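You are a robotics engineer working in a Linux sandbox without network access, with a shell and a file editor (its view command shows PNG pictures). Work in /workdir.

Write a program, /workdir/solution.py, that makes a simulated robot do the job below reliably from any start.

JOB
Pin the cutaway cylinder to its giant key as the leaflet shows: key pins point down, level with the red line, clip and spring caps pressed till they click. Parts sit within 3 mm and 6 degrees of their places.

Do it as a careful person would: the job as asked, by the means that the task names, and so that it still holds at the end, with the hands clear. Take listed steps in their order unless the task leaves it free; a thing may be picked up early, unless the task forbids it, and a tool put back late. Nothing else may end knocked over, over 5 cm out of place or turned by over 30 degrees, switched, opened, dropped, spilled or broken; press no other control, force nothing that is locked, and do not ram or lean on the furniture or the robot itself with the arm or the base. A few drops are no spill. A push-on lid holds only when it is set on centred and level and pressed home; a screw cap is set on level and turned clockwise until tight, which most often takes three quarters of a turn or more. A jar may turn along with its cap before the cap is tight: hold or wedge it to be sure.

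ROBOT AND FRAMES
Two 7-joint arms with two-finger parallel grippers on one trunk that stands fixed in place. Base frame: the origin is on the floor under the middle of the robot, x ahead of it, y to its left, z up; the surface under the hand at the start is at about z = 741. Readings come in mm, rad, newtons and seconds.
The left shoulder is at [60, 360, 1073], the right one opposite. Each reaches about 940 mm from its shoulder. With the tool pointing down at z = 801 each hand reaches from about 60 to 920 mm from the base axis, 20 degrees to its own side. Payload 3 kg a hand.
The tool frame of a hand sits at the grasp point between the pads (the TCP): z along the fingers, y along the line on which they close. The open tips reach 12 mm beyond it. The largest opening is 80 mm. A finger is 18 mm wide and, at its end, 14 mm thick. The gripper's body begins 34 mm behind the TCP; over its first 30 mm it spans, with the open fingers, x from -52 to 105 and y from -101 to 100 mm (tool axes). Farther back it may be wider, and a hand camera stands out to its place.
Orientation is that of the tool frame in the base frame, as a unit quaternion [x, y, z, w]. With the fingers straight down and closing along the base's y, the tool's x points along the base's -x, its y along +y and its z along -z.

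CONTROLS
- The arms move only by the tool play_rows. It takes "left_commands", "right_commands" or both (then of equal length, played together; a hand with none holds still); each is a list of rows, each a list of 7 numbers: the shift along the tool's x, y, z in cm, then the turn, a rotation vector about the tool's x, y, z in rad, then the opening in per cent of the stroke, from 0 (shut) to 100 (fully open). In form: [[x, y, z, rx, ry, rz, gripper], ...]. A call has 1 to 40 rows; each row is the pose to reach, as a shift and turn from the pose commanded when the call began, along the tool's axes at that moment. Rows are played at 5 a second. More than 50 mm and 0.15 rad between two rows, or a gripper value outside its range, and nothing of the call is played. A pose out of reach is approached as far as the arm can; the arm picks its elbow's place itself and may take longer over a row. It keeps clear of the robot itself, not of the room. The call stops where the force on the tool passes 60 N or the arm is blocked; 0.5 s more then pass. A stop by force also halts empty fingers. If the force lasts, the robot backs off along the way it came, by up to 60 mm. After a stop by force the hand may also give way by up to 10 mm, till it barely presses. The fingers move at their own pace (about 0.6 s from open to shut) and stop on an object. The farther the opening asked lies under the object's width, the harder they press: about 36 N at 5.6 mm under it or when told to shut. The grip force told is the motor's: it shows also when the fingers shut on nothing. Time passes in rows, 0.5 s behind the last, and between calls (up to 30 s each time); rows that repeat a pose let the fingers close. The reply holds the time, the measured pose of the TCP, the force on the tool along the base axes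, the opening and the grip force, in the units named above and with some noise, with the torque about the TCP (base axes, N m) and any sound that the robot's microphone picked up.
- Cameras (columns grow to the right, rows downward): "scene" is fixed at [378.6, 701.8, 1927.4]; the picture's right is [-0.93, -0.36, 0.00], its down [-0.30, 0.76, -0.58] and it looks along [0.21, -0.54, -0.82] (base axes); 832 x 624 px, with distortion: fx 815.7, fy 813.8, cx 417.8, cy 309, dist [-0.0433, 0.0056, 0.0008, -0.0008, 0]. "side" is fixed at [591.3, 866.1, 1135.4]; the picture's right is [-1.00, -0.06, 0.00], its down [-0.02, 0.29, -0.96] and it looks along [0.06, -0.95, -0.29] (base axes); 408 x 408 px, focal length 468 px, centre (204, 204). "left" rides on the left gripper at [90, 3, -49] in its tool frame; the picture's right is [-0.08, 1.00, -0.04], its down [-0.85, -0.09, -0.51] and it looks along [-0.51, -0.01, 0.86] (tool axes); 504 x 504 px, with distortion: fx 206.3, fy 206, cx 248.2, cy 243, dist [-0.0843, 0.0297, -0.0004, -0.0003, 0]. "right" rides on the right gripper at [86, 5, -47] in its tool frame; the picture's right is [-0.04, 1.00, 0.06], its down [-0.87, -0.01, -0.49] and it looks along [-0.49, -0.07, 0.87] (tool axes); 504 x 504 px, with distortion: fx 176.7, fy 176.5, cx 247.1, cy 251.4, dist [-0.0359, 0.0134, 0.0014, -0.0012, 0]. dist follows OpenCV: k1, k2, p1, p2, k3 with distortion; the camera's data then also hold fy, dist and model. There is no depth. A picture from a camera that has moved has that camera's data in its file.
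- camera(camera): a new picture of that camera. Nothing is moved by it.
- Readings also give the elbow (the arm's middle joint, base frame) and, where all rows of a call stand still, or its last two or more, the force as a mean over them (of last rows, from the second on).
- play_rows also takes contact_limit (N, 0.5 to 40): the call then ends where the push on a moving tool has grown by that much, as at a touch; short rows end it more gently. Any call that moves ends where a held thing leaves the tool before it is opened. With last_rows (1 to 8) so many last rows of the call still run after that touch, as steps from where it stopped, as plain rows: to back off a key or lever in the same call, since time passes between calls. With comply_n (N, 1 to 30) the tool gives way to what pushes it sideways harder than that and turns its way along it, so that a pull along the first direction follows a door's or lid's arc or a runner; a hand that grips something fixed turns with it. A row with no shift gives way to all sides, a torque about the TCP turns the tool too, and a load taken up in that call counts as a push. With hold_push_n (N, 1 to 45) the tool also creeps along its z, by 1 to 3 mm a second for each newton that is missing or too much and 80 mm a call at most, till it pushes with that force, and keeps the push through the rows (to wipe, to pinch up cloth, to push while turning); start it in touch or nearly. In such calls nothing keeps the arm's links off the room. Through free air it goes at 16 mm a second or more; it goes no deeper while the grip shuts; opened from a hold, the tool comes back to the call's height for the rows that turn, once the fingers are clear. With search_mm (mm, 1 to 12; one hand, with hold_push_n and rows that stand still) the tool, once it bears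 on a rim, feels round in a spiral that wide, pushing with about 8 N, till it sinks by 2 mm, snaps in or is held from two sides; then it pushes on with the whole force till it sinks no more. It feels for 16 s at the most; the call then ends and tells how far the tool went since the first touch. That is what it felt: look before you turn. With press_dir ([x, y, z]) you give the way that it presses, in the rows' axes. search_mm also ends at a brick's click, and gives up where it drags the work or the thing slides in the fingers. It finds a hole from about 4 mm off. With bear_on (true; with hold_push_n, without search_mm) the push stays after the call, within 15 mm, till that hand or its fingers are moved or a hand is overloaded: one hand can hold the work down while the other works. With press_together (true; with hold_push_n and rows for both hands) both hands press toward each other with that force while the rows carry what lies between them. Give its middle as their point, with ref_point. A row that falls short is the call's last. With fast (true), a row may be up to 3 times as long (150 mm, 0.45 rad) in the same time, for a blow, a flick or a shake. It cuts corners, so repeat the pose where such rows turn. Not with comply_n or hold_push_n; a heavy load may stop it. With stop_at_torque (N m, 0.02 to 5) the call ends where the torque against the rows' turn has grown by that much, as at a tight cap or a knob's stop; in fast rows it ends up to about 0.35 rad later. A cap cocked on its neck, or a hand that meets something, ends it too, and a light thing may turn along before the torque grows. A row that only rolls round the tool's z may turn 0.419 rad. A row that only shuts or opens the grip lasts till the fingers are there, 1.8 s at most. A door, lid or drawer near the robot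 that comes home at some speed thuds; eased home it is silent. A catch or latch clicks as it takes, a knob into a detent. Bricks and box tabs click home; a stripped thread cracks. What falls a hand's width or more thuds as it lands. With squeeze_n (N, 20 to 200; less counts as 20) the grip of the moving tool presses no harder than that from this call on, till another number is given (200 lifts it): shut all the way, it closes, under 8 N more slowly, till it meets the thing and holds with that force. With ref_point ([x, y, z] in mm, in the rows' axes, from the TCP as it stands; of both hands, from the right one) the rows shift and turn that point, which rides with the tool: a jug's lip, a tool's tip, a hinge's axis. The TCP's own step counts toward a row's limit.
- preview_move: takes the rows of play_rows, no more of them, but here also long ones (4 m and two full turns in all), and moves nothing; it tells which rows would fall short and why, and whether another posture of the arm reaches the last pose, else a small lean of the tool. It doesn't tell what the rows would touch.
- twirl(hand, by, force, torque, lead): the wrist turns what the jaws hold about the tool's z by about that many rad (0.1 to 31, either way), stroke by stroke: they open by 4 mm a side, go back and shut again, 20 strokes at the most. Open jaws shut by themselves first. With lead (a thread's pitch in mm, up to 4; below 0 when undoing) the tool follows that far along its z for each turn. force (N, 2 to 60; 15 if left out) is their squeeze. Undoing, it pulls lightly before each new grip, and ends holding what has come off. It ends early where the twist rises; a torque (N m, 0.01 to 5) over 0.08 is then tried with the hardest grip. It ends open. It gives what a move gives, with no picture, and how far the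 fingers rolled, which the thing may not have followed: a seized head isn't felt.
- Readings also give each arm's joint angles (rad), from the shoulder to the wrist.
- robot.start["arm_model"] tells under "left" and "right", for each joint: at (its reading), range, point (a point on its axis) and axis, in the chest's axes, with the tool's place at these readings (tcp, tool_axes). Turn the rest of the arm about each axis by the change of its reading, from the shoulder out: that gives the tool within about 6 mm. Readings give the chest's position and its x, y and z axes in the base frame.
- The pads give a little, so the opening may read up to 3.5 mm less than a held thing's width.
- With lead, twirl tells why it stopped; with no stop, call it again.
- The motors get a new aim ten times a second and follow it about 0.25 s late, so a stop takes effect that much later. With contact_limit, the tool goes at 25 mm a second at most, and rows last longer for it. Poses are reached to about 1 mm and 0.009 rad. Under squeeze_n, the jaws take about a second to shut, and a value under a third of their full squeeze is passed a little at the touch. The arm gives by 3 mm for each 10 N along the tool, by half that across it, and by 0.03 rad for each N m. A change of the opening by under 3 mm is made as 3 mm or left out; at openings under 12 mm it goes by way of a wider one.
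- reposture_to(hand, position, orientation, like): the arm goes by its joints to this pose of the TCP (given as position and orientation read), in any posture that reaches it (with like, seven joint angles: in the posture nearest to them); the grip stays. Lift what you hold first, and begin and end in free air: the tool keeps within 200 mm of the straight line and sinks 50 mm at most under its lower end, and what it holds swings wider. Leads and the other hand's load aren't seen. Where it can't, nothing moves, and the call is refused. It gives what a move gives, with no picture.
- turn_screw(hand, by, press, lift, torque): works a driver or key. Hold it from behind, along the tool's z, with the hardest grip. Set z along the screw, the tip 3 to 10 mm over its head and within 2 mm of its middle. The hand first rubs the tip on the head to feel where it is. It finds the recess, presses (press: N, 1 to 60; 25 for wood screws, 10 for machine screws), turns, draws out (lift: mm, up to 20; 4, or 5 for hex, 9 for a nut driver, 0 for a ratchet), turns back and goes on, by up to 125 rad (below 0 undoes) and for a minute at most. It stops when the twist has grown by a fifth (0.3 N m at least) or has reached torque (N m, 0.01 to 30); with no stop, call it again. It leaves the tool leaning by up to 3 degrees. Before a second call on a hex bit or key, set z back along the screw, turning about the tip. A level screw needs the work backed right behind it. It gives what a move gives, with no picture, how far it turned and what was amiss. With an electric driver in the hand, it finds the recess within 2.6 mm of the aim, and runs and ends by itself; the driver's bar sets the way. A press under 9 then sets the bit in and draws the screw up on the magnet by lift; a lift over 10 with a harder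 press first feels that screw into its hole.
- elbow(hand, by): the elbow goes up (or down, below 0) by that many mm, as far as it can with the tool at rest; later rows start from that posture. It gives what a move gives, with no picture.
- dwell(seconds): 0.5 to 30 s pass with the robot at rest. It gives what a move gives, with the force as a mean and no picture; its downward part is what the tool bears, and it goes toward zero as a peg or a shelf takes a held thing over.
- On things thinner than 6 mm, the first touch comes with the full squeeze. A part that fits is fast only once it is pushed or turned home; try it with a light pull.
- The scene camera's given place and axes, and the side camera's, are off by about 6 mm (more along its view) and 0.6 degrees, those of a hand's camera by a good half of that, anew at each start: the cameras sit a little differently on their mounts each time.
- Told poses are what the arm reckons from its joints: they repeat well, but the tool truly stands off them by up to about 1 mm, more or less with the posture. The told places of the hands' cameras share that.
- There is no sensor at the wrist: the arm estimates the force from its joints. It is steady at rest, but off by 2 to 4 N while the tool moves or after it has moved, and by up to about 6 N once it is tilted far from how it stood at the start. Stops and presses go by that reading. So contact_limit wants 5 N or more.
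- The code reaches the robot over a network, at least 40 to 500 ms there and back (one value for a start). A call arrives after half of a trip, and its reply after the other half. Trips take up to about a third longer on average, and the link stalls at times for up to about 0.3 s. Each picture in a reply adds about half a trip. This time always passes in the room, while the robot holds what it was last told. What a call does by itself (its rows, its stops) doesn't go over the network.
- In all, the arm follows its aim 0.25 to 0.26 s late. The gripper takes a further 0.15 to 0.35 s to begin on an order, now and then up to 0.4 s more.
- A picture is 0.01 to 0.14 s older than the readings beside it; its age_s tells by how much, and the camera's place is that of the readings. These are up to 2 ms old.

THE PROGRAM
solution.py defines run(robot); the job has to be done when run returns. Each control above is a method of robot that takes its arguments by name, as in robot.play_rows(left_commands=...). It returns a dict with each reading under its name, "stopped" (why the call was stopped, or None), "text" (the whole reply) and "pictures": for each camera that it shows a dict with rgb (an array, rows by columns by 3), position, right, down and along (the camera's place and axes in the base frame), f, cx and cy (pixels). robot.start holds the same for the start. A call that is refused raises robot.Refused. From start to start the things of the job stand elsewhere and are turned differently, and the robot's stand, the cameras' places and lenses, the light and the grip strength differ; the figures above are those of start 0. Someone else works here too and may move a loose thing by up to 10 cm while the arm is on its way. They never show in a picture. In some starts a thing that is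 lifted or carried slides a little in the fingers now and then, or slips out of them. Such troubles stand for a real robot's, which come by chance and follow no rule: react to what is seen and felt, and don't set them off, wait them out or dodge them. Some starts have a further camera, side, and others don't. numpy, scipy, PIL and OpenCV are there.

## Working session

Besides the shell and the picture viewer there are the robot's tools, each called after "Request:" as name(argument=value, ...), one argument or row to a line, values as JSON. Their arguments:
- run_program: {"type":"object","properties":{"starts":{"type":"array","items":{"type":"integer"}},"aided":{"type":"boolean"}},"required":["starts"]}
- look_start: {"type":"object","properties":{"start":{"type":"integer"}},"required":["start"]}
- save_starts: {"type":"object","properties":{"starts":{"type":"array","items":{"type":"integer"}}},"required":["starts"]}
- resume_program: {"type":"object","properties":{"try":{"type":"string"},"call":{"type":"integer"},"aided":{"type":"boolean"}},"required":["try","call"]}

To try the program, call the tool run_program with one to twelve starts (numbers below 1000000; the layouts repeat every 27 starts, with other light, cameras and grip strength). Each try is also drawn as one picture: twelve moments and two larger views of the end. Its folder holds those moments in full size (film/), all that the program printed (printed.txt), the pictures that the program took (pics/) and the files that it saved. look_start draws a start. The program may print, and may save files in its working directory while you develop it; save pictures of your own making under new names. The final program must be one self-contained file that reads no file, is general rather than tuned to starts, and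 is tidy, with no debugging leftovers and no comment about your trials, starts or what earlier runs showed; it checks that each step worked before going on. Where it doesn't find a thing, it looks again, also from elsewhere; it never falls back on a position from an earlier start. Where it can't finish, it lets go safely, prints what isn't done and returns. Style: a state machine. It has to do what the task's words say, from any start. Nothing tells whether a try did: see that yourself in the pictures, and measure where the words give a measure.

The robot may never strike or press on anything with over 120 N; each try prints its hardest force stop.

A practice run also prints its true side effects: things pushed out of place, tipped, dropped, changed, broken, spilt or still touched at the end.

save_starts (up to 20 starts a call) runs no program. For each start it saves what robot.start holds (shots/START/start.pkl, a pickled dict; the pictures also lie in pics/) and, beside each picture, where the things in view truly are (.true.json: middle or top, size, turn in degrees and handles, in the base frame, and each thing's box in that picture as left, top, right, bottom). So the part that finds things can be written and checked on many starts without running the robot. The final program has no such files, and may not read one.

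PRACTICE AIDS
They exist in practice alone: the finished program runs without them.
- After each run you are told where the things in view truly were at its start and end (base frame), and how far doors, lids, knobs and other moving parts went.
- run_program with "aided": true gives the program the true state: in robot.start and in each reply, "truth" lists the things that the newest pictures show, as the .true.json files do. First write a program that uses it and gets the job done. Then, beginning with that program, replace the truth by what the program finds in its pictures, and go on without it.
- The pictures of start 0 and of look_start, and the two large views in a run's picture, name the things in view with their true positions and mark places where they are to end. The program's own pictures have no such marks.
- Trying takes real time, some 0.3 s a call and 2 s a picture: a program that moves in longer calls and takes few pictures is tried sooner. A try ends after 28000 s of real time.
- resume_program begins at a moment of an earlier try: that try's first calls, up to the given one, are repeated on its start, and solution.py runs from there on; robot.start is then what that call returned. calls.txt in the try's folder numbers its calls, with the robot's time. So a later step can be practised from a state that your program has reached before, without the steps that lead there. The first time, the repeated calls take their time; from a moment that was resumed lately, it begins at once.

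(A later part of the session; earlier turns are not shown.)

View /workdir/v/m.png

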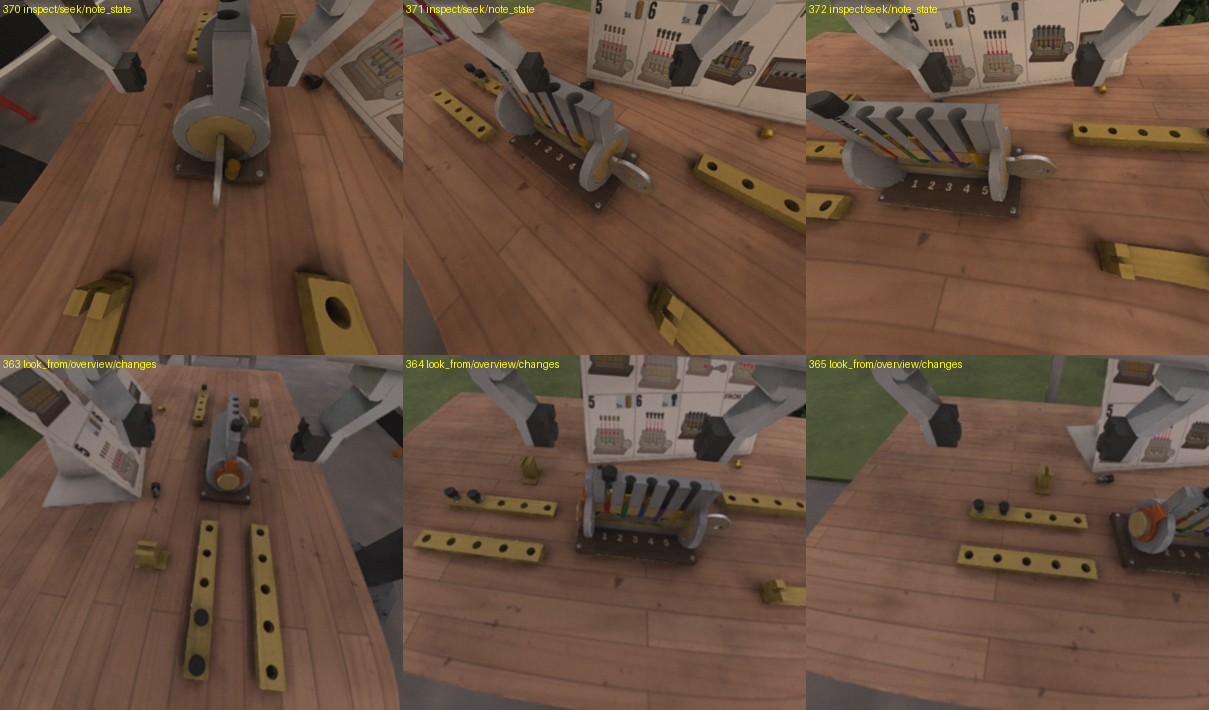

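```bash
cd /workdir && wc -l src/*.py && cat src/00_head.py src/10_shapes.py
```

```text
   47 src/00_head.py
  324 src/10_shapes.py
  291 src/20_vision.py
  178 src/30_arm.py
  135 src/40_bench.py
  568 src/50_parts.py
  114 src/60_job.py
 1657 total
"""Pins the cutaway cylinder to its giant key: clip, key, key pins, driver pins, spring caps.

Things are located by fitting their edges in the pictures of the two hand cameras.
Lengths are in mm. The cylinder's frame lies on the table under its middle bore, with x away
from the robot, y from the keyway to the clip, and z up.
"""
import itertools
import re
from collections import Counter, namedtuple
from contextlib import suppress
from functools import cache

import cv2
import numpy as np
from scipy.optimize import linear_sum_assignment
from scipy.spatial.transform import Rotation

X, Y, Z = np.eye(3)


def turn(axis, degrees):
    return Rotation.from_rotvec(np.radians(degrees) * np.asarray(axis, float)).as_matrix()


def rotvec(matrix):
    return Rotation.from_matrix(matrix).as_rotvec()


def from_rotvec(vector):
    return Rotation.from_rotvec(vector).as_matrix()


def unit(v):
    return v / np.maximum(np.linalg.norm(v, axis=-1, keepdims=True), 1e-9)


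def bearing(v):
    return np.degrees(np.arctan2(v[1], v[0]))


def grid(xs, ys, zs):
    return np.stack(np.meshgrid(xs, ys, zs, indexing="ij"), -1).reshape(-1, 3).astype(float)


def span(half, step):
    n = int(round(half / step))
    return np.arange(-n, n + 1) * float(step)


# ---------------------------------------------------------------- shapes
# The kit's measures for a bore pitch of 25; the true size is fitted as one common scale.

BORES = (50.0, 25.0, 0.0, -25.0, -50.0)
BORE_R, CUT_X, BACK_X = 6.85, -5.25, 11.1
TOP, SHEAR, AXIS, END = 131.4, 86.0, 57.7, 77.8
KEYWAY_Z, GROOVE_Y = 50.1, 81.3
KEY_TIP, KEY_CUT_0, BOW_Y, BOW_R, BLADE = 144.0, 78.3, -28.7, 26.9, 14.55
CLIP_R, CLIP_TOP, CLIP_TAB = 26.1, 38.6, 11.1
PIN_R, PIN_POINT, CAP_R, CAP_HEAD, SPRING_R = 6.35, 6.0, 9.05, 11.5, 5.75
LENGTH = {"red": 26.3, "blue": 30.1, "yellow": 33.9, "green": 37.8, "purple": 41.6,
          "driver": 22.8, "cap": 33.7}
KEY_PINS = ("red", "blue", "yellow", "green", "purple")
RACK_PITCH, RACK_FLOOR = 43.75, 4.2
FINGER_TIP, FINGER_HALF = 11.5, 9.0
TINT = {"red": (0.56, 0.23, 0.21), "blue": (0.25, 0.30, 0.45), "yellow": (0.49, 0.39, 0.12),
        "green": (0.27, 0.45, 0.28), "purple": (0.35, 0.255, 0.395), "driver": (0.455, 0.37, 0.175),
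        "cap": (0.35, 0.335, 0.315), "clip": (0.57, 0.28, 0.15)}


class Shape:
    """Edge points with their directions, round shafts, solids, and core points that show the colour."""

    def __init__(self, spacing=3.0):
        self.spacing = spacing
        self.points, self.ways = np.zeros((0, 3)), np.zeros((0, 3))
        self.shafts, self.solids, self.core = [], [], None

    def add(self, points, ways):
        self.points = np.vstack([self.points, points])
        self.ways = np.vstack([self.ways, ways])

    def line(self, *corners):
        for a, b in itertools.pairwise(np.array(corners, float)):
            n = int(np.linalg.norm(b - a) / self.spacing)
            if n:
                self.add(a + np.outer((np.arange(n) + 1) / (n + 1), b - a), np.tile(unit(b - a), (n, 1)))

    def arc(self, centre, u, v, radius, first=0, last=360):
        n = max(2, int(np.radians(last - first) * radius / self.spacing))
        a = np.radians(first + (last - first) * (np.arange(n) + 0.5) / n)[:, None]
        self.add(centre + radius * (np.cos(a) * u + np.sin(a) * v), np.cos(a) * v - np.sin(a) * u)

    def box(self, a, b, round_about=None):
        """A solid box, or the cylinder in it about the axis with the given number."""
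        a, b = np.array(a, float), np.array(b, float)
        self.solids.append(((a + b) / 2, abs(b - a) / 2, round_about))

    def shaft(self, top, length, radius, end_radius=None):
        self.shafts.append((top, length, radius, end_radius or radius))
        inner = (end_radius or radius) - 1
        self.box(top + (-inner, -inner, -length), top + (inner, inner, -0.3), 2)

    def pin(self, kind, top):
        length = LENGTH[kind]
        if kind == "cap":
            self.arc(top, X, Y, CAP_R - 1)
            self.shaft(top, CAP_HEAD, CAP_R)
            self.shaft(top - CAP_HEAD * Z, length - CAP_HEAD, SPRING_R)
        elif kind == "driver":
            self.arc(top, X, Y, PIN_R - 1)
            self.arc(top - (length - 0.3) * Z, X, Y, PIN_R - 0.7)
            self.shaft(top, length - 0.3, PIN_R)
        else:
            self.arc(top, X, Y, PIN_R - 0.6)
            self.shaft(top, length - PIN_POINT, PIN_R)
            self.shaft(top - (length - PIN_POINT) * Z, PIN_POINT, PIN_R, 1.5)

    def edges(self, eye):
        points, ways = [self.points], [self.ways]
        for top, length, radius, end_radius in self.shafts:
            shares, (x, y, _) = np.arange(1.5, length - 0.9, self.spacing) / length, eye - top
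            off = np.arccos(min(1.0, radius / np.hypot(x, y)))
            for a in np.arctan2(y, x) + np.array([off, -off]):
                out = np.array([np.cos(a), np.sin(a), 0])
                side = (end_radius - radius) * out - length * Z
                points.append(top + radius * out + np.outer(shares, side))
                ways.append(np.tile(unit(side), (len(shares), 1)))
        return np.vstack(points), np.vstack(ways)

    def skin(self, step):
        """Points all over the solids, at most step apart."""
        patches = []
        for centre, half, axis in self.solids:
            ticks = [np.linspace(-1, 1, int(2 * h / step) + 2) for h in half]
            cube = np.vstack([grid(*ticks[:i], [-1, 1], *ticks[i + 1:]) for i in range(3)])
            if axis is not None:
                across = np.arange(3) != axis
                cube[:, across] = unit(cube[:, across]) * abs(cube[:, across]).max(1, keepdims=True)
            patches.append(centre + cube * half)
        return np.vstack(patches)

    def hides(self, eye, points, margin):
        hidden = np.zeros(len(points), bool)
        ray = points - eye + 1e-9
        for centre, half, axis in self.solids:
            half, start = half + margin, eye - centre
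            t = np.stack([(-half - start) / ray, (half - start) / ray])
            enter, leave = t.min(0).max(1), t.max(0).min(1)
            if axis is not None:
                across = [i for i in range(3) if i != axis]
                s, r = start[across], ray[:, across]
                a, b = (r * r).sum(1), r @ s
                root = np.sqrt(np.maximum(b * b - a * (s @ s - half[across[0]] ** 2), 0))
                enter, leave = np.maximum(enter, (-b - root) / a), np.minimum(leave, (-b + root) / a)
            hidden |= (enter < leave) & (enter < 1) & (enter > 0)
        return hidden


def housing_shape():
    s = Shape()
    slot, ring, wall = 4.45, 39.3, 69.2
    s.line((CUT_X, END, TOP), (BACK_X, END, TOP), (BACK_X, -END, TOP), (CUT_X, -END, TOP))
    for y in BORES:
        s.arc((0, y, TOP), X, Y, BORE_R, -125, 125)
        for side in (-slot, slot):
            s.line((CUT_X, y + side, 65), (CUT_X, y + side, TOP - 3))
    for y in BORES[1:]:
        for z in (TOP, 64.5):
            s.line((CUT_X, y + slot, z), (CUT_X, y + 25 - slot, z))
    s.line((CUT_X, -60, 28.2), (CUT_X, 60, 28.2))
    for side in (-1, 1):
        for x in (CUT_X, BACK_X):
            s.line((x, side * END, 98), (x, side * END, TOP))
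        s.arc((0, side * END, AXIS), X, Z, ring, 100, 238)
        s.arc((0, side * END, AXIS), X, Z, ring, -58, 72)
        s.arc((0, side * wall, AXIS), X, Z, ring, 100, 238)
        s.box((-ring, side * wall, AXIS - ring), (ring, side * END, AXIS + ring), 1)
        s.line((side * 3.1, -END, KEYWAY_Z - 15.4), (side * 3.1, -END, KEYWAY_Z + 15.4))
        s.line((-3.1, -END, KEYWAY_Z + side * 15.4), (3.1, -END, KEYWAY_Z + side * 15.4))
    s.arc((0, -END, AXIS), X, Z, 28.5)
    for y in (84.8, 89.8):
        s.arc((0, y, AXIS), X, Z, 19.1)
    s.box((-19.1, 84.8, AXIS - 19.1), (19.1, 89.8, AXIS + 19.1), 1)
    s.box((CUT_X, -END, 17), (BACK_X, END, TOP))
    for x, z in ((28, 27), (37, 13)):
        s.box((0, -END, AXIS - z), (x, END, AXIS + z))
    s.box((-50, -94, 0), (50, 94, 17))
    return s


def cut_height(kind):
    return SHEAR - LENGTH[kind] - KEYWAY_Z + 0.3


def key_shape(order=None, outline=True):
    """Origin in the middle of the shoulder, y to the tip; order names the pin of each cut."""
    s = Shape()
    half, shoulder = 2.5, 19.2
    for x in (-half, half) if outline else ():
        s.line((x, KEY_TIP - 9, 6.0), (x, KEY_TIP, -5.7), (x, KEY_TIP, -12.2))
        s.line((x, KEY_TIP - 3, -BLADE), (x, 0, -BLADE))
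        s.line((x, 0, BLADE), (x, 6, BLADE))
        for side in (-1, 1):
            s.line((x, 0, side * BLADE), (x, 0, side * shoulder), (x, -9.5, side * shoulder))
        s.arc((x, BOW_Y, 0), Y, Z, BOW_R, 47, 313)
        s.arc((x, -42.1, 0), Y, Z, 6.0)
    s.box((-half, BOW_Y - BOW_R, -BOW_R), (half, BOW_Y + BOW_R, BOW_R), 0)
    s.box((-half, -10, -shoulder), (half, 0, shoulder))
    s.box((-half, 0, -BLADE), (half, KEY_TIP, -5.5))
    if order:
        y = np.arange(7.5, KEY_CUT_0 + BORES[0] + 3, 2.0)

        def profile(at):
            cuts = [cut_height(k) + np.maximum(abs(at - KEY_CUT_0 - b) - 3.5, 0) for k, b in zip(order, BORES)]
            return np.minimum(np.min(cuts, 0), BLADE)

        before, z, after = profile(y - 0.7), profile(y), profile(y + 0.7)
        straight = abs(before + after - 2 * z) < 0.05
        for x in (-half, half):
            s.add(np.c_[0 * y + x, y, z][straight], unit(np.c_[0 * y, 0 * y + 1.4, after - before])[straight])
    return s


def cradle_shape():
    """The key's cradle, in the key's frame."""
    s = Shape()
    s.box((-15, 3, -36), (15, 123, -30))
    for y in (9, 117):
        s.box((-17, y - 6, -36), (17, y + 6, -2.5))
    return s


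def clip_shape():
    """Origin in the middle of the ring, which stands across y with its tab up."""
    s = Shape(2.0)
    half = 2.6
    for y in (-half, half):
        s.line((-CLIP_TAB, y, 24), (-CLIP_TAB, y, CLIP_TOP), (CLIP_TAB, y, CLIP_TOP), (CLIP_TAB, y, 24))
        s.arc((0, y, 0), X, Z, CLIP_R, -46, 62)
        s.arc((0, y, 0), X, Z, CLIP_R, 118, 226)
        s.arc((0, y, 0), X, Z, 13.3, 0, 180)
        for side in (-1, 1):
            s.line((side * 13.3, y, 0), (side * 13.3, y, -11), (side * 15.7, y, -19))
    s.box((-CLIP_R, -half, -CLIP_R), (CLIP_R, half, CLIP_R), 1)
    s.box((-CLIP_TAB, -half, 0), (CLIP_TAB, half, CLIP_TOP))
    s.core = np.vstack([[turn(Y, a) @ Z * 20 for a in span(120, 15)], grid([-5, 5], [0], [27, 33])])
    return s


def holder_shape():
    """The clip's holder, in the clip's frame."""
    s = Shape()
    s.box((-29, -16, -31), (29, 16, -26))
    for side in (-1, 1):
        s.box((-14, side * 4, -31), (14, side * 11, 16))
    return s


def pin_shape(kind):
    """A pin or spring cap, with its origin in the middle of its top."""
    s = Shape(1.5)
    s.pin(kind, np.zeros(3))
    spread, depth = (5, CAP_HEAD) if kind == "cap" else (2.5, LENGTH[kind])
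    s.core = grid([-spread, spread], [-spread, spread], -np.linspace(2, depth - 2, 5))
    return s


def rack_shape(height):
    """Origin in the middle of the rack's top."""
    s = Shape(5.0)
    x, y = 13.6, 101.4
    s.line((-x, -y, 0), (-x, y, 0), (x, y, 0), (x, -y, 0), (-x, -y, 0))
    s.box((-x, -y, -height), (x, y, 0))
    return s


def hand_shape(opening):
    """The gripper in its tool frame; the edges are those of the pads."""
    s = Shape(1.5)
    for side in (-1, 1):
        pad, back, outer = (side * (opening / 2 + d) for d in (1.5, 9.0, 14.3))
        s.line((8.8, pad, 9.4), (8.8, back, 9.4), (8.8, back, -6), (-8.8, back, -6), (-8.8, pad, -6))
        s.box((-9, side * opening / 2, -6), (9, outer, 9.5))
        s.box((-10, back, -15), (10, outer + side * 7, -6))
        s.box((-10.5, back + side * 3, -36), (10.5, outer + side * 12.5, -15))
    s.box((-20, -101, -60), (20, 101, -36))
    s.box((-32, -101, -110), (32, 101, -60))
    return s


@cache
def hand_bulk(opening):
    """Points on the fingers, the gripper's body, the camera and the wrist."""
    fingers, rest = Shape(), Shape()
    for side in (-1, 1):
        inner, outer = side * opening / 2, side * (opening / 2 + 14.3)
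        fingers.box((-FINGER_HALF, inner, -5), (FINGER_HALF, outer, FINGER_TIP))
        fingers.box((-10, inner, -14), (10, outer + side * 7, -5))
        fingers.box((-11, inner, -34), (11, outer + side * 12.5, -14))
    for corners in (((-14, -97, -40), (14, 97, -34)), ((-19, -102, -62), (19, 102, -39)),
                    ((-31, -104, -105), (31, 104, -62)), ((-53, -18, -85), (-20, 18, -44)),
                    ((30, -12, -98), (80, 12, -66)), ((76, -18, -62), (101, 20, -47)),
                    ((76, -18, -82), (113, 20, -60)), ((-68, 15, -142), (-15, 72, -106))):
        rest.box(*corners)
    rest.box((-48, -48, -260), (48, 48, -103), 2)
    return np.vstack([fingers.skin(3), rest.skin(7)])


class Body:
    """A shape with a pose: in the base frame, or in the tool frame of the hand that holds it."""

    def __init__(self, shape, p, R=None, scale=1.0, hand=None):
        self.shape, self.scale, self.hand = shape, scale, hand
        self.p, self.R = np.array(p, float), np.eye(3) if R is None else R.copy()
        self.support = 0.0

    def at(self, x=0.0, y=0.0, z=0.0):
        return self.p + self.R @ np.array([x, y, z]) * self.scale

    def moved(self, p=None, R=None):
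        """A copy, with another place or other axes if given."""
        return Body(self.shape, self.p if p is None else p, self.R if R is None else R, self.scale, self.hand)

    def placed(self, points):
        return self.p + self.scale * points @ self.R.T

    def local(self, points):
        """The points along this body's axes, in true mm."""
        return (points - self.p) @ self.R

    def pose(self, view):
        if self.hand is None:
            return self.p, self.R
        p, R, _ = view.tools[self.hand]
        return p + R @ self.p, R @ self.R

    @property
    def middle(self):
        return self.placed(self.shape.core).mean(0)

    @property
    def yaw(self):
        return np.degrees(np.arctan2(-self.R[0, 1], self.R[1, 1]))


class Relief:
    """How high things stand on the table, mm by mm, each grown sideways by 2 mm.

    The leaflet counts as a slope that begins at x = leaflet.
    """

    CORNER, SIZE = (-450, -650), (800, 1300)

    def __init__(self, housing, bodies, leaflet):
        self.frame, self.bodies = housing, [housing, *bodies]
        heights = np.zeros(self.SIZE, np.float32)
        for body in self.bodies:
            np.maximum.at(heights, *self.cells(body.placed(body.shape.skin(2))))
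        self.heights = cv2.dilate(heights, cv2.getStructuringElement(cv2.MORPH_ELLIPSE, (5, 5)))
        x, y = (np.arange(n) + first for n, first in zip(self.SIZE, self.CORNER))
        self.heights = np.maximum(self.heights, np.outer(4 * (x - leaflet), abs(y) < 350))

    def cells(self, points):
        local = self.frame.local(points)
        index = np.clip(local[:, :2] - self.CORNER + 0.5, 0, np.subtract(self.SIZE, 1)).astype(int)
        return tuple(index.T), local[:, 2]

    def room(self, points):
        """How far each point is above what stands beneath it."""
        cells, z = self.cells(points)
        return z - self.heights[cells]
```

```bash
cd /workdir && cat src/20_vision.py src/30_arm.py
```

```text
# ---------------------------------------------------------------- vision

def sample(image, uv):
    flat = np.asarray(uv, np.float32).reshape(len(uv), -1, 2)
    return cv2.remap(image, flat, None, cv2.INTER_CUBIC).reshape(uv.shape[:-1] + image.shape[2:])


class View:
    """An undistorted picture with its camera. mount corrects the camera's told place and axes."""

    BORDER = 40

    def __init__(self, picture, mount, tools):
        self.picture, self.mount, self.tools = picture, mount, tools
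        self.told_eye = np.array(picture["position"], float)
        u, _, vt = np.linalg.svd(np.array([picture[k] for k in ("right", "down", "along")], float).T)
        self.told_axes = u @ vt
        self.play, self.slack = np.zeros(6), 0.15
        lens = np.array([[picture["f"], 0, picture["cx"]],
                         [0, picture.get("fy", picture["f"]), picture["cy"]], [0, 0, 1.0]])
        self.K = lens + self.BORDER * np.outer(X + Y, Z)
        rgb = np.asarray(picture["rgb"], np.float32)
        rows, columns = rgb.shape[:2]
        mx, my = cv2.initUndistortRectifyMap(
            lens, np.array(picture.get("dist", np.zeros(5)), float), None, self.K,
            (columns + 2 * self.BORDER, rows + 2 * self.BORDER), cv2.CV_32FC1)
        self.rgb = cv2.remap(rgb * (100 / max(rgb.mean(), 1)), mx, my, cv2.INTER_CUBIC,
                             borderMode=cv2.BORDER_REPLICATE)
        self.valid = (mx > 4) & (my > 4) & (mx < columns - 5) & (my < rows - 5)
        self.valid[[0, -1]] = self.valid[:, [0, -1]] = False
        self.smooth = cv2.GaussianBlur(self.rgb, (0, 0), 0.7)
        self.hands = [Body(hand_shape(opening), p, R) for p, R, opening in tools.values()]
        self.fields = {}

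    @property
    def eye(self):
        return self.told_eye + self.told_axes @ (self.mount + self.play)[:3]

    @property
    def axes(self):
        return self.told_axes @ from_rotvec((self.mount + self.play)[3:])

    def project(self, points):
        q = (points - self.eye) @ self.axes @ self.K.T
        return q[..., :2] / np.maximum(q[..., 2:], 1.0)

    def ray(self, uv):
        return unit(np.c_[uv, np.ones(len(uv))] @ np.linalg.inv(self.K).T @ self.axes.T)

    def pixel(self, u, v):
        rows, columns = self.valid.shape
        return np.clip(v + 0.5, 0, rows - 1).astype(np.int32), np.clip(u + 0.5, 0, columns - 1).astype(np.int32)

    def sees(self, points, bodies=(), own=None):
        seen = self.valid[self.pixel(*self.project(points).T)]
        for body in [*bodies, *self.hands]:
            p, R = body.pose(self)
            seen &= ~body.shape.hides((self.eye - p) @ R / body.scale, (points - p) @ R / body.scale,
                                      -0.15 if body is own else 1.2)
        return seen

    def edges(self, body):
        p, R = body.pose(self)
        points, ways = body.shape.edges((self.eye - p) @ R / body.scale)
        return p + body.scale * points @ R.T, ways @ R.T

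    def colours(self, points):
        return sample(self.smooth, self.project(points))

    def likeness(self, kind, ground=()):
        """For each pixel, how much it is coloured like this kind of part (0 to 1).

        Grey, the table's colour and the colour at the points of ground count against it.
        """
        def tint(rgb):
            return rgb / np.maximum(rgb.sum(-1, keepdims=True), 1)

        table = np.median(self.smooth[:len(self.smooth) // 2].reshape(-1, 3), 0)
        if kind == "cap":
            return np.clip(2 - 2.5 * self.smooth.max(2) / table.max(), 0, 1)
        ground = np.median(self.colours(ground), 0) if len(ground) else table
        off, *plain = (np.linalg.norm(tint(self.smooth) - t, axis=2) ** 2
                       for t in (TINT[kind], 1 / 3, tint(table), tint(ground)))
        plain = np.min(plain, 0)
        return (plain / (plain + off + 1e-4) * np.exp(-off / 0.2 ** 2)).astype(np.float32)

    def read(self, image, points):
        uv = self.project(points)
        return image[self.pixel(uv[..., 0], uv[..., 1])]

    def change(self, earlier):
        """For each pixel, how clearly it differs from an earlier picture from the same pose (0 to 1)."""
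        warp = self.K @ self.told_axes.T @ earlier.told_axes @ np.linalg.inv(self.K)
        before = cv2.warpPerspective(earlier.smooth, warp, self.valid.shape[::-1], borderMode=cv2.BORDER_REPLICATE)
        now, before = (np.log(np.maximum(image, 0) + 15) for image in (self.smooth, before))
        before += np.median((now - before).reshape(-1, 3), 0)
        beyond = now - np.clip(now, cv2.erode(before, None), cv2.dilate(before, None))
        return np.minimum(np.linalg.norm(beyond, axis=2) / 0.3, 1)

    def field(self, blur):
        """Edge directions as complex numbers of the doubled angle, of length 1 on a clear edge."""
        if blur not in self.fields:
            image = cv2.GaussianBlur(self.rgb, (0, 0), blur)
            g = (cv2.Sobel(image, -1, 1, 0) + 1j * cv2.Sobel(image, -1, 0, 1)) / 8
            self.fields[blur] = (g * g).sum(2) / ((abs(g) ** 2).sum(2) + (5 / blur) ** 2) * self.valid
        return self.fields[blur]

    def match(self, points, ways, shifts, blur):
        """For each shift of the edge points, the sum of their agreement with the picture."""
        to_picture = (self.axes @ self.K.T).astype(np.float32)
        base, d = (points - self.eye).astype(np.float32) @ to_picture, ways.astype(np.float32) @ to_picture
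        scores = []
        for i in range(0, len(shifts), 2000):
            q = base + (shifts[i:i + 2000].astype(np.float32) @ to_picture)[:, None]
            depth = np.maximum(q[..., 2], 1)
            u, v = q[..., 0] / depth, q[..., 1] / depth
            a, b = d[:, 0] - u * d[:, 2], d[:, 1] - v * d[:, 2]
            f = self.field(blur)[self.pixel(u, v)]
            scores.append(((f.real * (b * b - a * a) - 2 * f.imag * a * b) / (a * a + b * b + 1e-6)).sum(1))
        return np.concatenate(scores)

    def nearest_edges(self, uv, normal, reach):
        """How far along each normal the likeliest edge lies, and how clear it is (0 to 1)."""
        steps = span(reach + 1.5, 0.5)
        along = np.c_[-normal[:, 1], normal[:, 0]]
        where = (uv[:, None, None] + steps[:, None, None] * normal[:, None, None]
                 + span(1.2, 1.2)[:, None] * along[:, None, None])
        profile = sample(self.smooth, where).mean(2)
        change = profile[:, 2:] - profile[:, :-2]
        slope = np.linalg.norm(change - 0.4 * change.mean(2, keepdims=True), axis=2)
        a, b, c = slope[:, :-2], slope[:, 1:-1], slope[:, 2:]
        clear = b * b / (b * b + 16) * ((b >= a) & (b > c))
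        k = (clear * b ** 0.3 * np.exp(-(steps[2:-2] / reach) ** 2)).argmax(1)
        i = np.arange(len(uv)), k
        return steps[2:-2][k] + 0.25 * (c[i] - a[i]) / np.maximum(2 * b[i] - a[i] - c[i], 1e-3), clear[i]


def matches(views, body, shifts, others=(), blur=1.2, most=200, least=10):
    """How well the body's edges agree with the views (at most 1), for each shift in its own axes."""
    total, count = np.zeros(len(shifts)), 0
    for view in views:
        p, R = body.pose(view)
        points, ways = view.edges(body)
        if abs(shifts).max() > 40:
            seen = ~body.shape.hides((view.eye - p) @ R / body.scale, (points - p) @ R / body.scale, -0.15)
        else:
            seen = view.sees(points, [body, *others], body)
        keep = np.flatnonzero(seen)[::seen.sum() // most + 1]
        total += view.match(points[keep], ways[keep], shifts @ R.T, blur)
        count += len(keep)
    return total / max(count, least)


def search(views, body, shifts, turns=(np.eye(3),), others=(), blur=1.2, most=200):
    """Moves the body to the best of the shifts and turns (in its own axes); gives the match."""
    p0, R0 = body.p, body.R
    best = (-1.0, p0, R0)
    for T in turns:
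        body.R = R0 @ T
        scores = matches(views, body, shifts @ T, others, blur, most)
        if scores.max() > best[0]:
            best = (scores.max(), p0 + R0 @ shifts[scores.argmax()], body.R)
    score, body.p, body.R = best
    return score


def off_colour(views, points, kind):
    """How far the colour at the points is from that of this kind of part."""
    colour = np.maximum(np.median(np.vstack([view.colours(points) for view in views]), 0), 1)
    return np.linalg.norm(colour / colour.sum() - TINT[kind])


def fit(views, loose, others=(), reaches=(4, 3, 2, 1.5, 1.5), calibrate=False, only=None):
    """Fits bodies to the edges in the views and notes in each the share of its edges found.

    loose maps each body to how far it may be off: three shifts and three turns (degrees) in its
    own axes, then its scale if that is open too. only may name the bodies to use in a view.
    With calibrate, the cameras' mounts are fitted as well.
    """
    sigma, slots = [], {}

    def allow(thing, values):
        if id(thing) not in slots:
            slots[id(thing)] = slice(len(sigma), len(sigma) + len(values))
            sigma.extend([*values[:3], *np.radians(values[3:6]), *values[6:]])

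    for body, values in loose.items():
        allow(body, (*values, 0)[:7])
    for view in views:
        allow(view, [view.slack] * 3 + [view.slack / 5] * 3)
        allow(view.mount, [4.0 * calibrate] * 3 + [0.5 * calibrate] * 3)
        view.play[:] = 0
    sigma = np.array(sigma)
    moved = np.zeros(len(sigma))
    for reach in reaches:
        rows, gaps, weights = [], [], []
        found = {body: [] for body in loose}
        for view in views:
            for body in (only or {}).get(view, loose):
                points, ways = view.edges(body)
                seen = view.sees(points, [*(only or {}).get(view, loose), *others], body)
                if seen.sum() < 3:
                    continue
                points, ways = points[seen], ways[seen]
                uv = view.project(points)
                along = unit(view.project(points + 0.1 * ways) - uv)
                normal = np.c_[along[:, 1], -along[:, 0]]
                gap, clear = view.nearest_edges(uv, normal, reach)
                g = np.stack([((view.project(points + 0.01 * e) - uv) * normal).sum(1) * 100 for e in (X, Y, Z)], 1)
                p, R = body.pose(view)
                J = np.zeros((len(points), len(sigma)))
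                J[:, slots[id(body)]] = np.c_[g @ R, np.cross(points - p, g) @ R, ((points - p) * g).sum(1)]
                camera = -np.c_[g @ view.axes, np.cross(points - view.eye, g) @ view.axes]
                J[:, slots[id(view)]] = J[:, slots[id(view.mount)]] = camera
                rows.append(J * sigma)
                gaps.append(gap)
                weights.append(clear)
                found[body].extend((abs(gap) < 0.9) & (clear > 0.35))
        for body, hits in found.items():
            body.support = sum(hits) / max(len(hits), 12)
        if not rows:
            return
        J, gap, clear = np.vstack(rows), np.concatenate(gaps), np.concatenate(weights)
        step = np.zeros(len(sigma))
        for width in (reach, reach / 2, reach / 3, reach / 3):
            w = 2 * clear / (1 + ((gap - J @ step) / width) ** 2) ** 1.5
            step = np.linalg.solve((J.T * w) @ J + np.eye(len(sigma)), J.T @ (w * gap) - moved)
        moved += step
        step = step * sigma
        for body in loose:
            d = step[slots[id(body)]]
            body.p, body.R, body.scale = body.p + body.R @ d[:3], body.R @ from_rotvec(d[3:6]), body.scale * (1 + d[6])
        for view in views:
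            view.play += step[slots[id(view)]]
        for mount in {id(view.mount): view.mount for view in views}.values():
            mount += step[slots[id(mount)]]


def recognise(views, body, kind, place, relief):
    """Moves a part's body to its likeliest pose near the place, however it lies; tells how well that fits."""
    ground = place + grid(span(60, 4), span(60, 4), [0])
    ground -= np.outer(relief.room(ground), Z)
    ground = ground[abs(relief.frame.local(ground)[:, 2] - 18) < 8]
    maps = [cv2.GaussianBlur(view.likeness(kind, ground), (0, 0), 2) for view in views]
    middle, others = body.shape.core.mean(0) * body.scale, relief.bodies
    core, skin = body.shape.core * body.scale - middle, body.shape.skin(3)
    flat = kind == "clip"

    def coloured(points):
        """For each point, the sum of its likeness over the views that see it, and their number."""
        seen = np.array([view.sees(points, others) for view in views])
        return np.array([(seen * [view.read(image, points) for view, image in zip(views, maps)]).sum(0), seen.sum(0)])

    def colour_score(likeness, seen):
        return likeness.sum(0) / (seen.sum(0) + 4) / 3

    def foot(guess):
        return relief.frame.local(guess.placed(skin))[:, 2].min()

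    def unlikely(guess, rise=0.0):
        """A part doesn't sink into the table, and is askew only where it leans on something."""
        low = foot(guess) + rise
        askew = 0.32 < abs(guess.R[2, 2]) < 0.92 and not flat
        return 0.05 * np.maximum(-1.5 - low, 0) + askew * np.where(low < 6, 0.12, 0.02)

    colours = coloured(place + grid(*[span(60, 2)] * 3)).reshape(2, 61, 61, 61)
    shifts, guesses = grid(span(26, 2), span(26, 2), span(16, 2)), []
    for tilt in range(0, 91 if flat or kind == "driver" else 181, 15):
        headings = np.linspace(0, 360, max(1, round(24 * np.sin(np.radians(tilt)))), endpoint=False)
        for heading, roll in itertools.product(headings[::1 + flat], range(0, 360, 20 if flat else 360)):
            R = turn(Z, heading) @ turn(Y, tilt) @ turn(Z, roll) @ turn(X, 90 * flat)
            guess = Body(body.shape, place - R @ middle, R, body.scale)
            i, j, k = (np.rint((shifts[:, None] + core @ R.T) / 2).astype(int) + 30).T
            scores = colour_score(*colours[:, i, j, k]) - unlikely(guess, shifts[:, 2])
            keep = np.argsort(-scores)[:100 if flat else 600]
            scores = scores[keep] + matches(views, guess, shifts[keep] @ R, blur=1.6, most=60) / 1.5
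            guess.p += shifts[keep[scores.argmax()]]
            guesses.append((scores.max(), guess))
    fitted = []
    for _, guess in sorted(guesses, key=lambda g: -g[0])[:16]:
        fit(views, {guess: (3, 3, 3, 6, 6, 6 * flat)}, others, (5, 4, 3, 2, 1.5))
        edges = matches(views, guess, np.zeros((1, 3)), others, least=30 * len(views))[0]
        points = guess.placed(body.shape.core)
        in_rack = abs(guess.R[2, 2]) > 0.92 and foot(guess) < 10
        buried = np.mean(relief.room(points) < -2) > 0.6 and not in_rack
        fitted.append((edges / 1.5 + colour_score(*coloured(points)) - unlikely(guess) - 0.2 * buried, guess))
    score, best = max(fitted, key=lambda g: g[0])
    body.p, body.R = best.p - Z * min(foot(best), 0), best.R
    return score


# ---------------------------------------------------------------- arms

HAND_LENGTH, WRIST_OFFSET, EASY_REACH, FULL_REACH = 207.0, 88.0, 706.0, 715.0
ARM_BALL = 65 * unit(grid(*[span(4, 1)] * 2, [-4, -2, 0]))
FAR_CORNER = np.array([-FINGER_HALF, 0, FINGER_TIP])
ROWS_A_CALL = 24


class Blocked(Exception):
    """The hand has met something where the way was thought free, and has backed off."""


class Slipped(Exception):
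    """The held part has left the fingers."""


def attitude(yaw, lean):
    """Tool axes with the fingers down, leant forward by lean, then turned about the vertical."""
    return turn(Z, yaw) @ turn(Y, -lean) @ np.diag([-1.0, 1.0, -1.0])


def low_corner(R):
    """From the TCP to the lowest edge of the fingertips."""
    return R @ [FINGER_HALF if R[2, 0] <= 0 else -FINGER_HALF, 0, FINGER_TIP]


def on_pad(points):
    """How far inside the pads' outline the points (in the tool frame) lie."""
    return np.minimum(FINGER_HALF - abs(points[:, 0]), FINGER_TIP - points[:, 2])


class Arm:
    def __init__(self, robot, side, readings):
        self.robot, self.side, self.readings = robot, side, readings
        self.sign = 1 if side == "left" else -1
        self.shoulder = np.add(robot.start["chest position"], robot.start["arm_model"][side]["point"][0])
        self.aim, self.aim_R = self.p, self.R
        self.attitude, self.first_posture = self.R, self.reading("joint angles")
        self.opening = min(self.width, 80.0)
        self.holding = self.clicked = False
        self.mount = np.zeros(6)

    def reading(self, name):
        return np.array(self.readings[f"{self.side}_{name}"], float)

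    @property
    def p(self):
        return self.reading("position")

    @property
    def R(self):
        return Rotation.from_quat(self.reading("orientation")).as_matrix()

    @property
    def force(self):
        return self.reading("ft_force")

    @property
    def width(self):
        return float(self.reading("grip_width"))

    def heading(self, R):
        """The hand's turn about the vertical, counted within the range of the last joint."""
        return self.sign * ((self.sign * (bearing(R[:, 1]) - 90) + 240) % 360 - 240)

    def wrist(self, p, R):
        flange = (p - self.shoulder) @ R - HAND_LENGTH * Z
        return self.shoulder + R @ (flange - WRIST_OFFSET * unit(flange * [1, 1, 0]))

    def stretch(self, p, R):
        return np.linalg.norm(self.wrist(p, R) - self.shoulder)

    def can_reach(self, p, R, reach=EASY_REACH):
        twist = self.sign * (self.heading(R) - bearing(p - self.shoulder))
        return self.stretch(p, R) < reach and -195 < twist < 105

    def bulk(self, p, R, opening):
        """Points on the hand and the forearm at this pose."""
        wrist = self.wrist(p, R)
        forearm = [wrist + share * (self.shoulder - wrist) + ARM_BALL for share in (0, 0.1, 0.2)]
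        return np.vstack([p + hand_bulk(round(opening)) @ R.T, *forearm])

    def within_reach(self, p, R):
        """The place drawn level towards the shoulder, as far as needed to reach it."""
        inward = unit((self.shoulder - p) * [1, 1, 0])
        return next((q for q in p + np.outer(np.arange(0, 400, 4), inward) if self.stretch(q, R) < EASY_REACH), p)

    def path(self, way, step):
        """Poses through the way's places or (place, axes) pairs, at most step mm apart."""
        poses, p0, R0, R = [], self.aim, self.aim_R, self.attitude
        for goal in way:
            p, R = goal if isinstance(goal, tuple) else (goal, R)
            twist = self.heading(R) - self.heading(R0)
            swing = rotvec(R0.T @ turn(Z, -twist) @ R)
            n = int(max(np.linalg.norm(p - p0) / step, np.linalg.norm([*swing, np.radians(twist)]) / 0.115)) + 1
            for t in np.arange(1, n + 1) / n:
                place, axes = p0 + (p - p0) * t, turn(Z, twist * t) @ R0 @ from_rotvec(swing * t)
                poses.append((self.within_reach(place, axes) if t < 1 and abs(twist) > 20 else place, axes))
            p0, R0 = p, R
        return poses

    def rows(self, poses):
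        rows, last = [], np.zeros(3)
        for p, R in poses:
            twist = rotvec(self.aim_R.T @ R)
            last = twist if np.linalg.norm(twist - last) < np.pi else twist - 2 * np.pi * unit(twist)
            rows.append(np.r_[(p - self.aim) @ self.aim_R / 10, last, self.opening / 0.8].tolist())
        return {f"{self.side}_commands": rows}

    def can_follow(self, *way):
        poses = self.path(way, 45)
        return "short" not in note_text(self.robot.preview_move(**self.rows(poses[::-(len(poses) // 40 + 1)][::-1])))["text"]

    def play(self, poses, touching=False, **options):
        """Plays poses as rows and keeps track of the commanded pose, which the rows count from."""
        start = self.aim, self.aim_R
        for first in range(0, len(poses), ROWS_A_CALL):
            part = poses[first:first + ROWS_A_CALL]
            reply = self.robot.play_rows(**self.rows(part), **options)
            self.readings.update(reply)
            self.clicked |= bool(re.search(r"heard:.*(snap|click)", reply["text"]))
            if not reply["stopped"]:
                self.aim, self.aim_R = part[-1]
                continue
            if "on the row's line" in reply["text"]:
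                line = [(a + (b - a) * t, R) for (a, _), (b, R) in itertools.pairwise([(self.aim, None), *part])
                        for t in np.linspace(0, 1, 40)]
                self.aim, self.aim_R = min(line, key=lambda pose: np.linalg.norm(pose[0] - self.p))
            else:
                self.aim, self.aim_R = self.p, self.R
            break
        if self.holding and self.width < 2:
            self.holding = False
            raise Slipped
        if touching or options:
            return
        lag, twist = self.p - self.aim, rotvec(self.aim_R.T @ self.R)
        astray = np.linalg.norm(lag) > 3 or np.linalg.norm(twist) > 0.03
        if "passed its limit" in reply["text"] or (astray and np.linalg.norm(self.force) > 15):
            self.play([(self.p + 10 * unit(start[0] - self.p), self.aim_R)] * 2, touching=True)
            raise Blocked
        trust = 1.0 if astray else 0.4
        self.aim, self.aim_R = self.aim + trust * lag, self.aim_R @ from_rotvec(trust * twist)

    def move(self, *way, step=35.0, rest=1, **options):
        """Moves along the way; tells whether the hand got to its end."""
        poses = self.path(way, step)
        goal, self.attitude = poses[-1]
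        self.play(poses + poses[-1:] * rest, **options)
        return np.linalg.norm(self.p - goal) < 2.5

    def settle(self, p, tolerance=0.35, axes=(X, Y)):
        """Aims anew until the measured place is the wanted one along the axes."""
        for _ in range(3):
            if not tolerance < abs(np.array(axes) @ (p - self.p)).max() < 2.5:
                break
            self.move(p)

    def unwind(self, p, R):
        """Takes the first posture again, at this pose, if the shoulder's joints have wound themselves up."""
        if abs(self.reading("joint angles") - self.first_posture)[[0, 2]].max() > 0.8:
            self.readings.update(self.robot.reposture_to(
                hand=self.side, position=p.tolist(), orientation=Rotation.from_matrix(R).as_quat().tolist(),
                like=self.first_posture.tolist()))
            note("UNWOUND", (self.reading("joint angles"), self.p, self.readings["stopped"]))
            self.aim, self.aim_R = self.p, self.R

    def set_opening(self, opening):
        self.opening, self.holding = min(opening, 80), False
        self.play([(self.aim, self.aim_R)] * 4, touching=True)

    def grip(self, least, most):
        """Shuts the fingers; tells whether they hold something of a thickness in that range."""
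        self.set_opening(0)
        self.holding = max(least - 4.5, 2) < self.width < most + 1.5
        return self.holding
```

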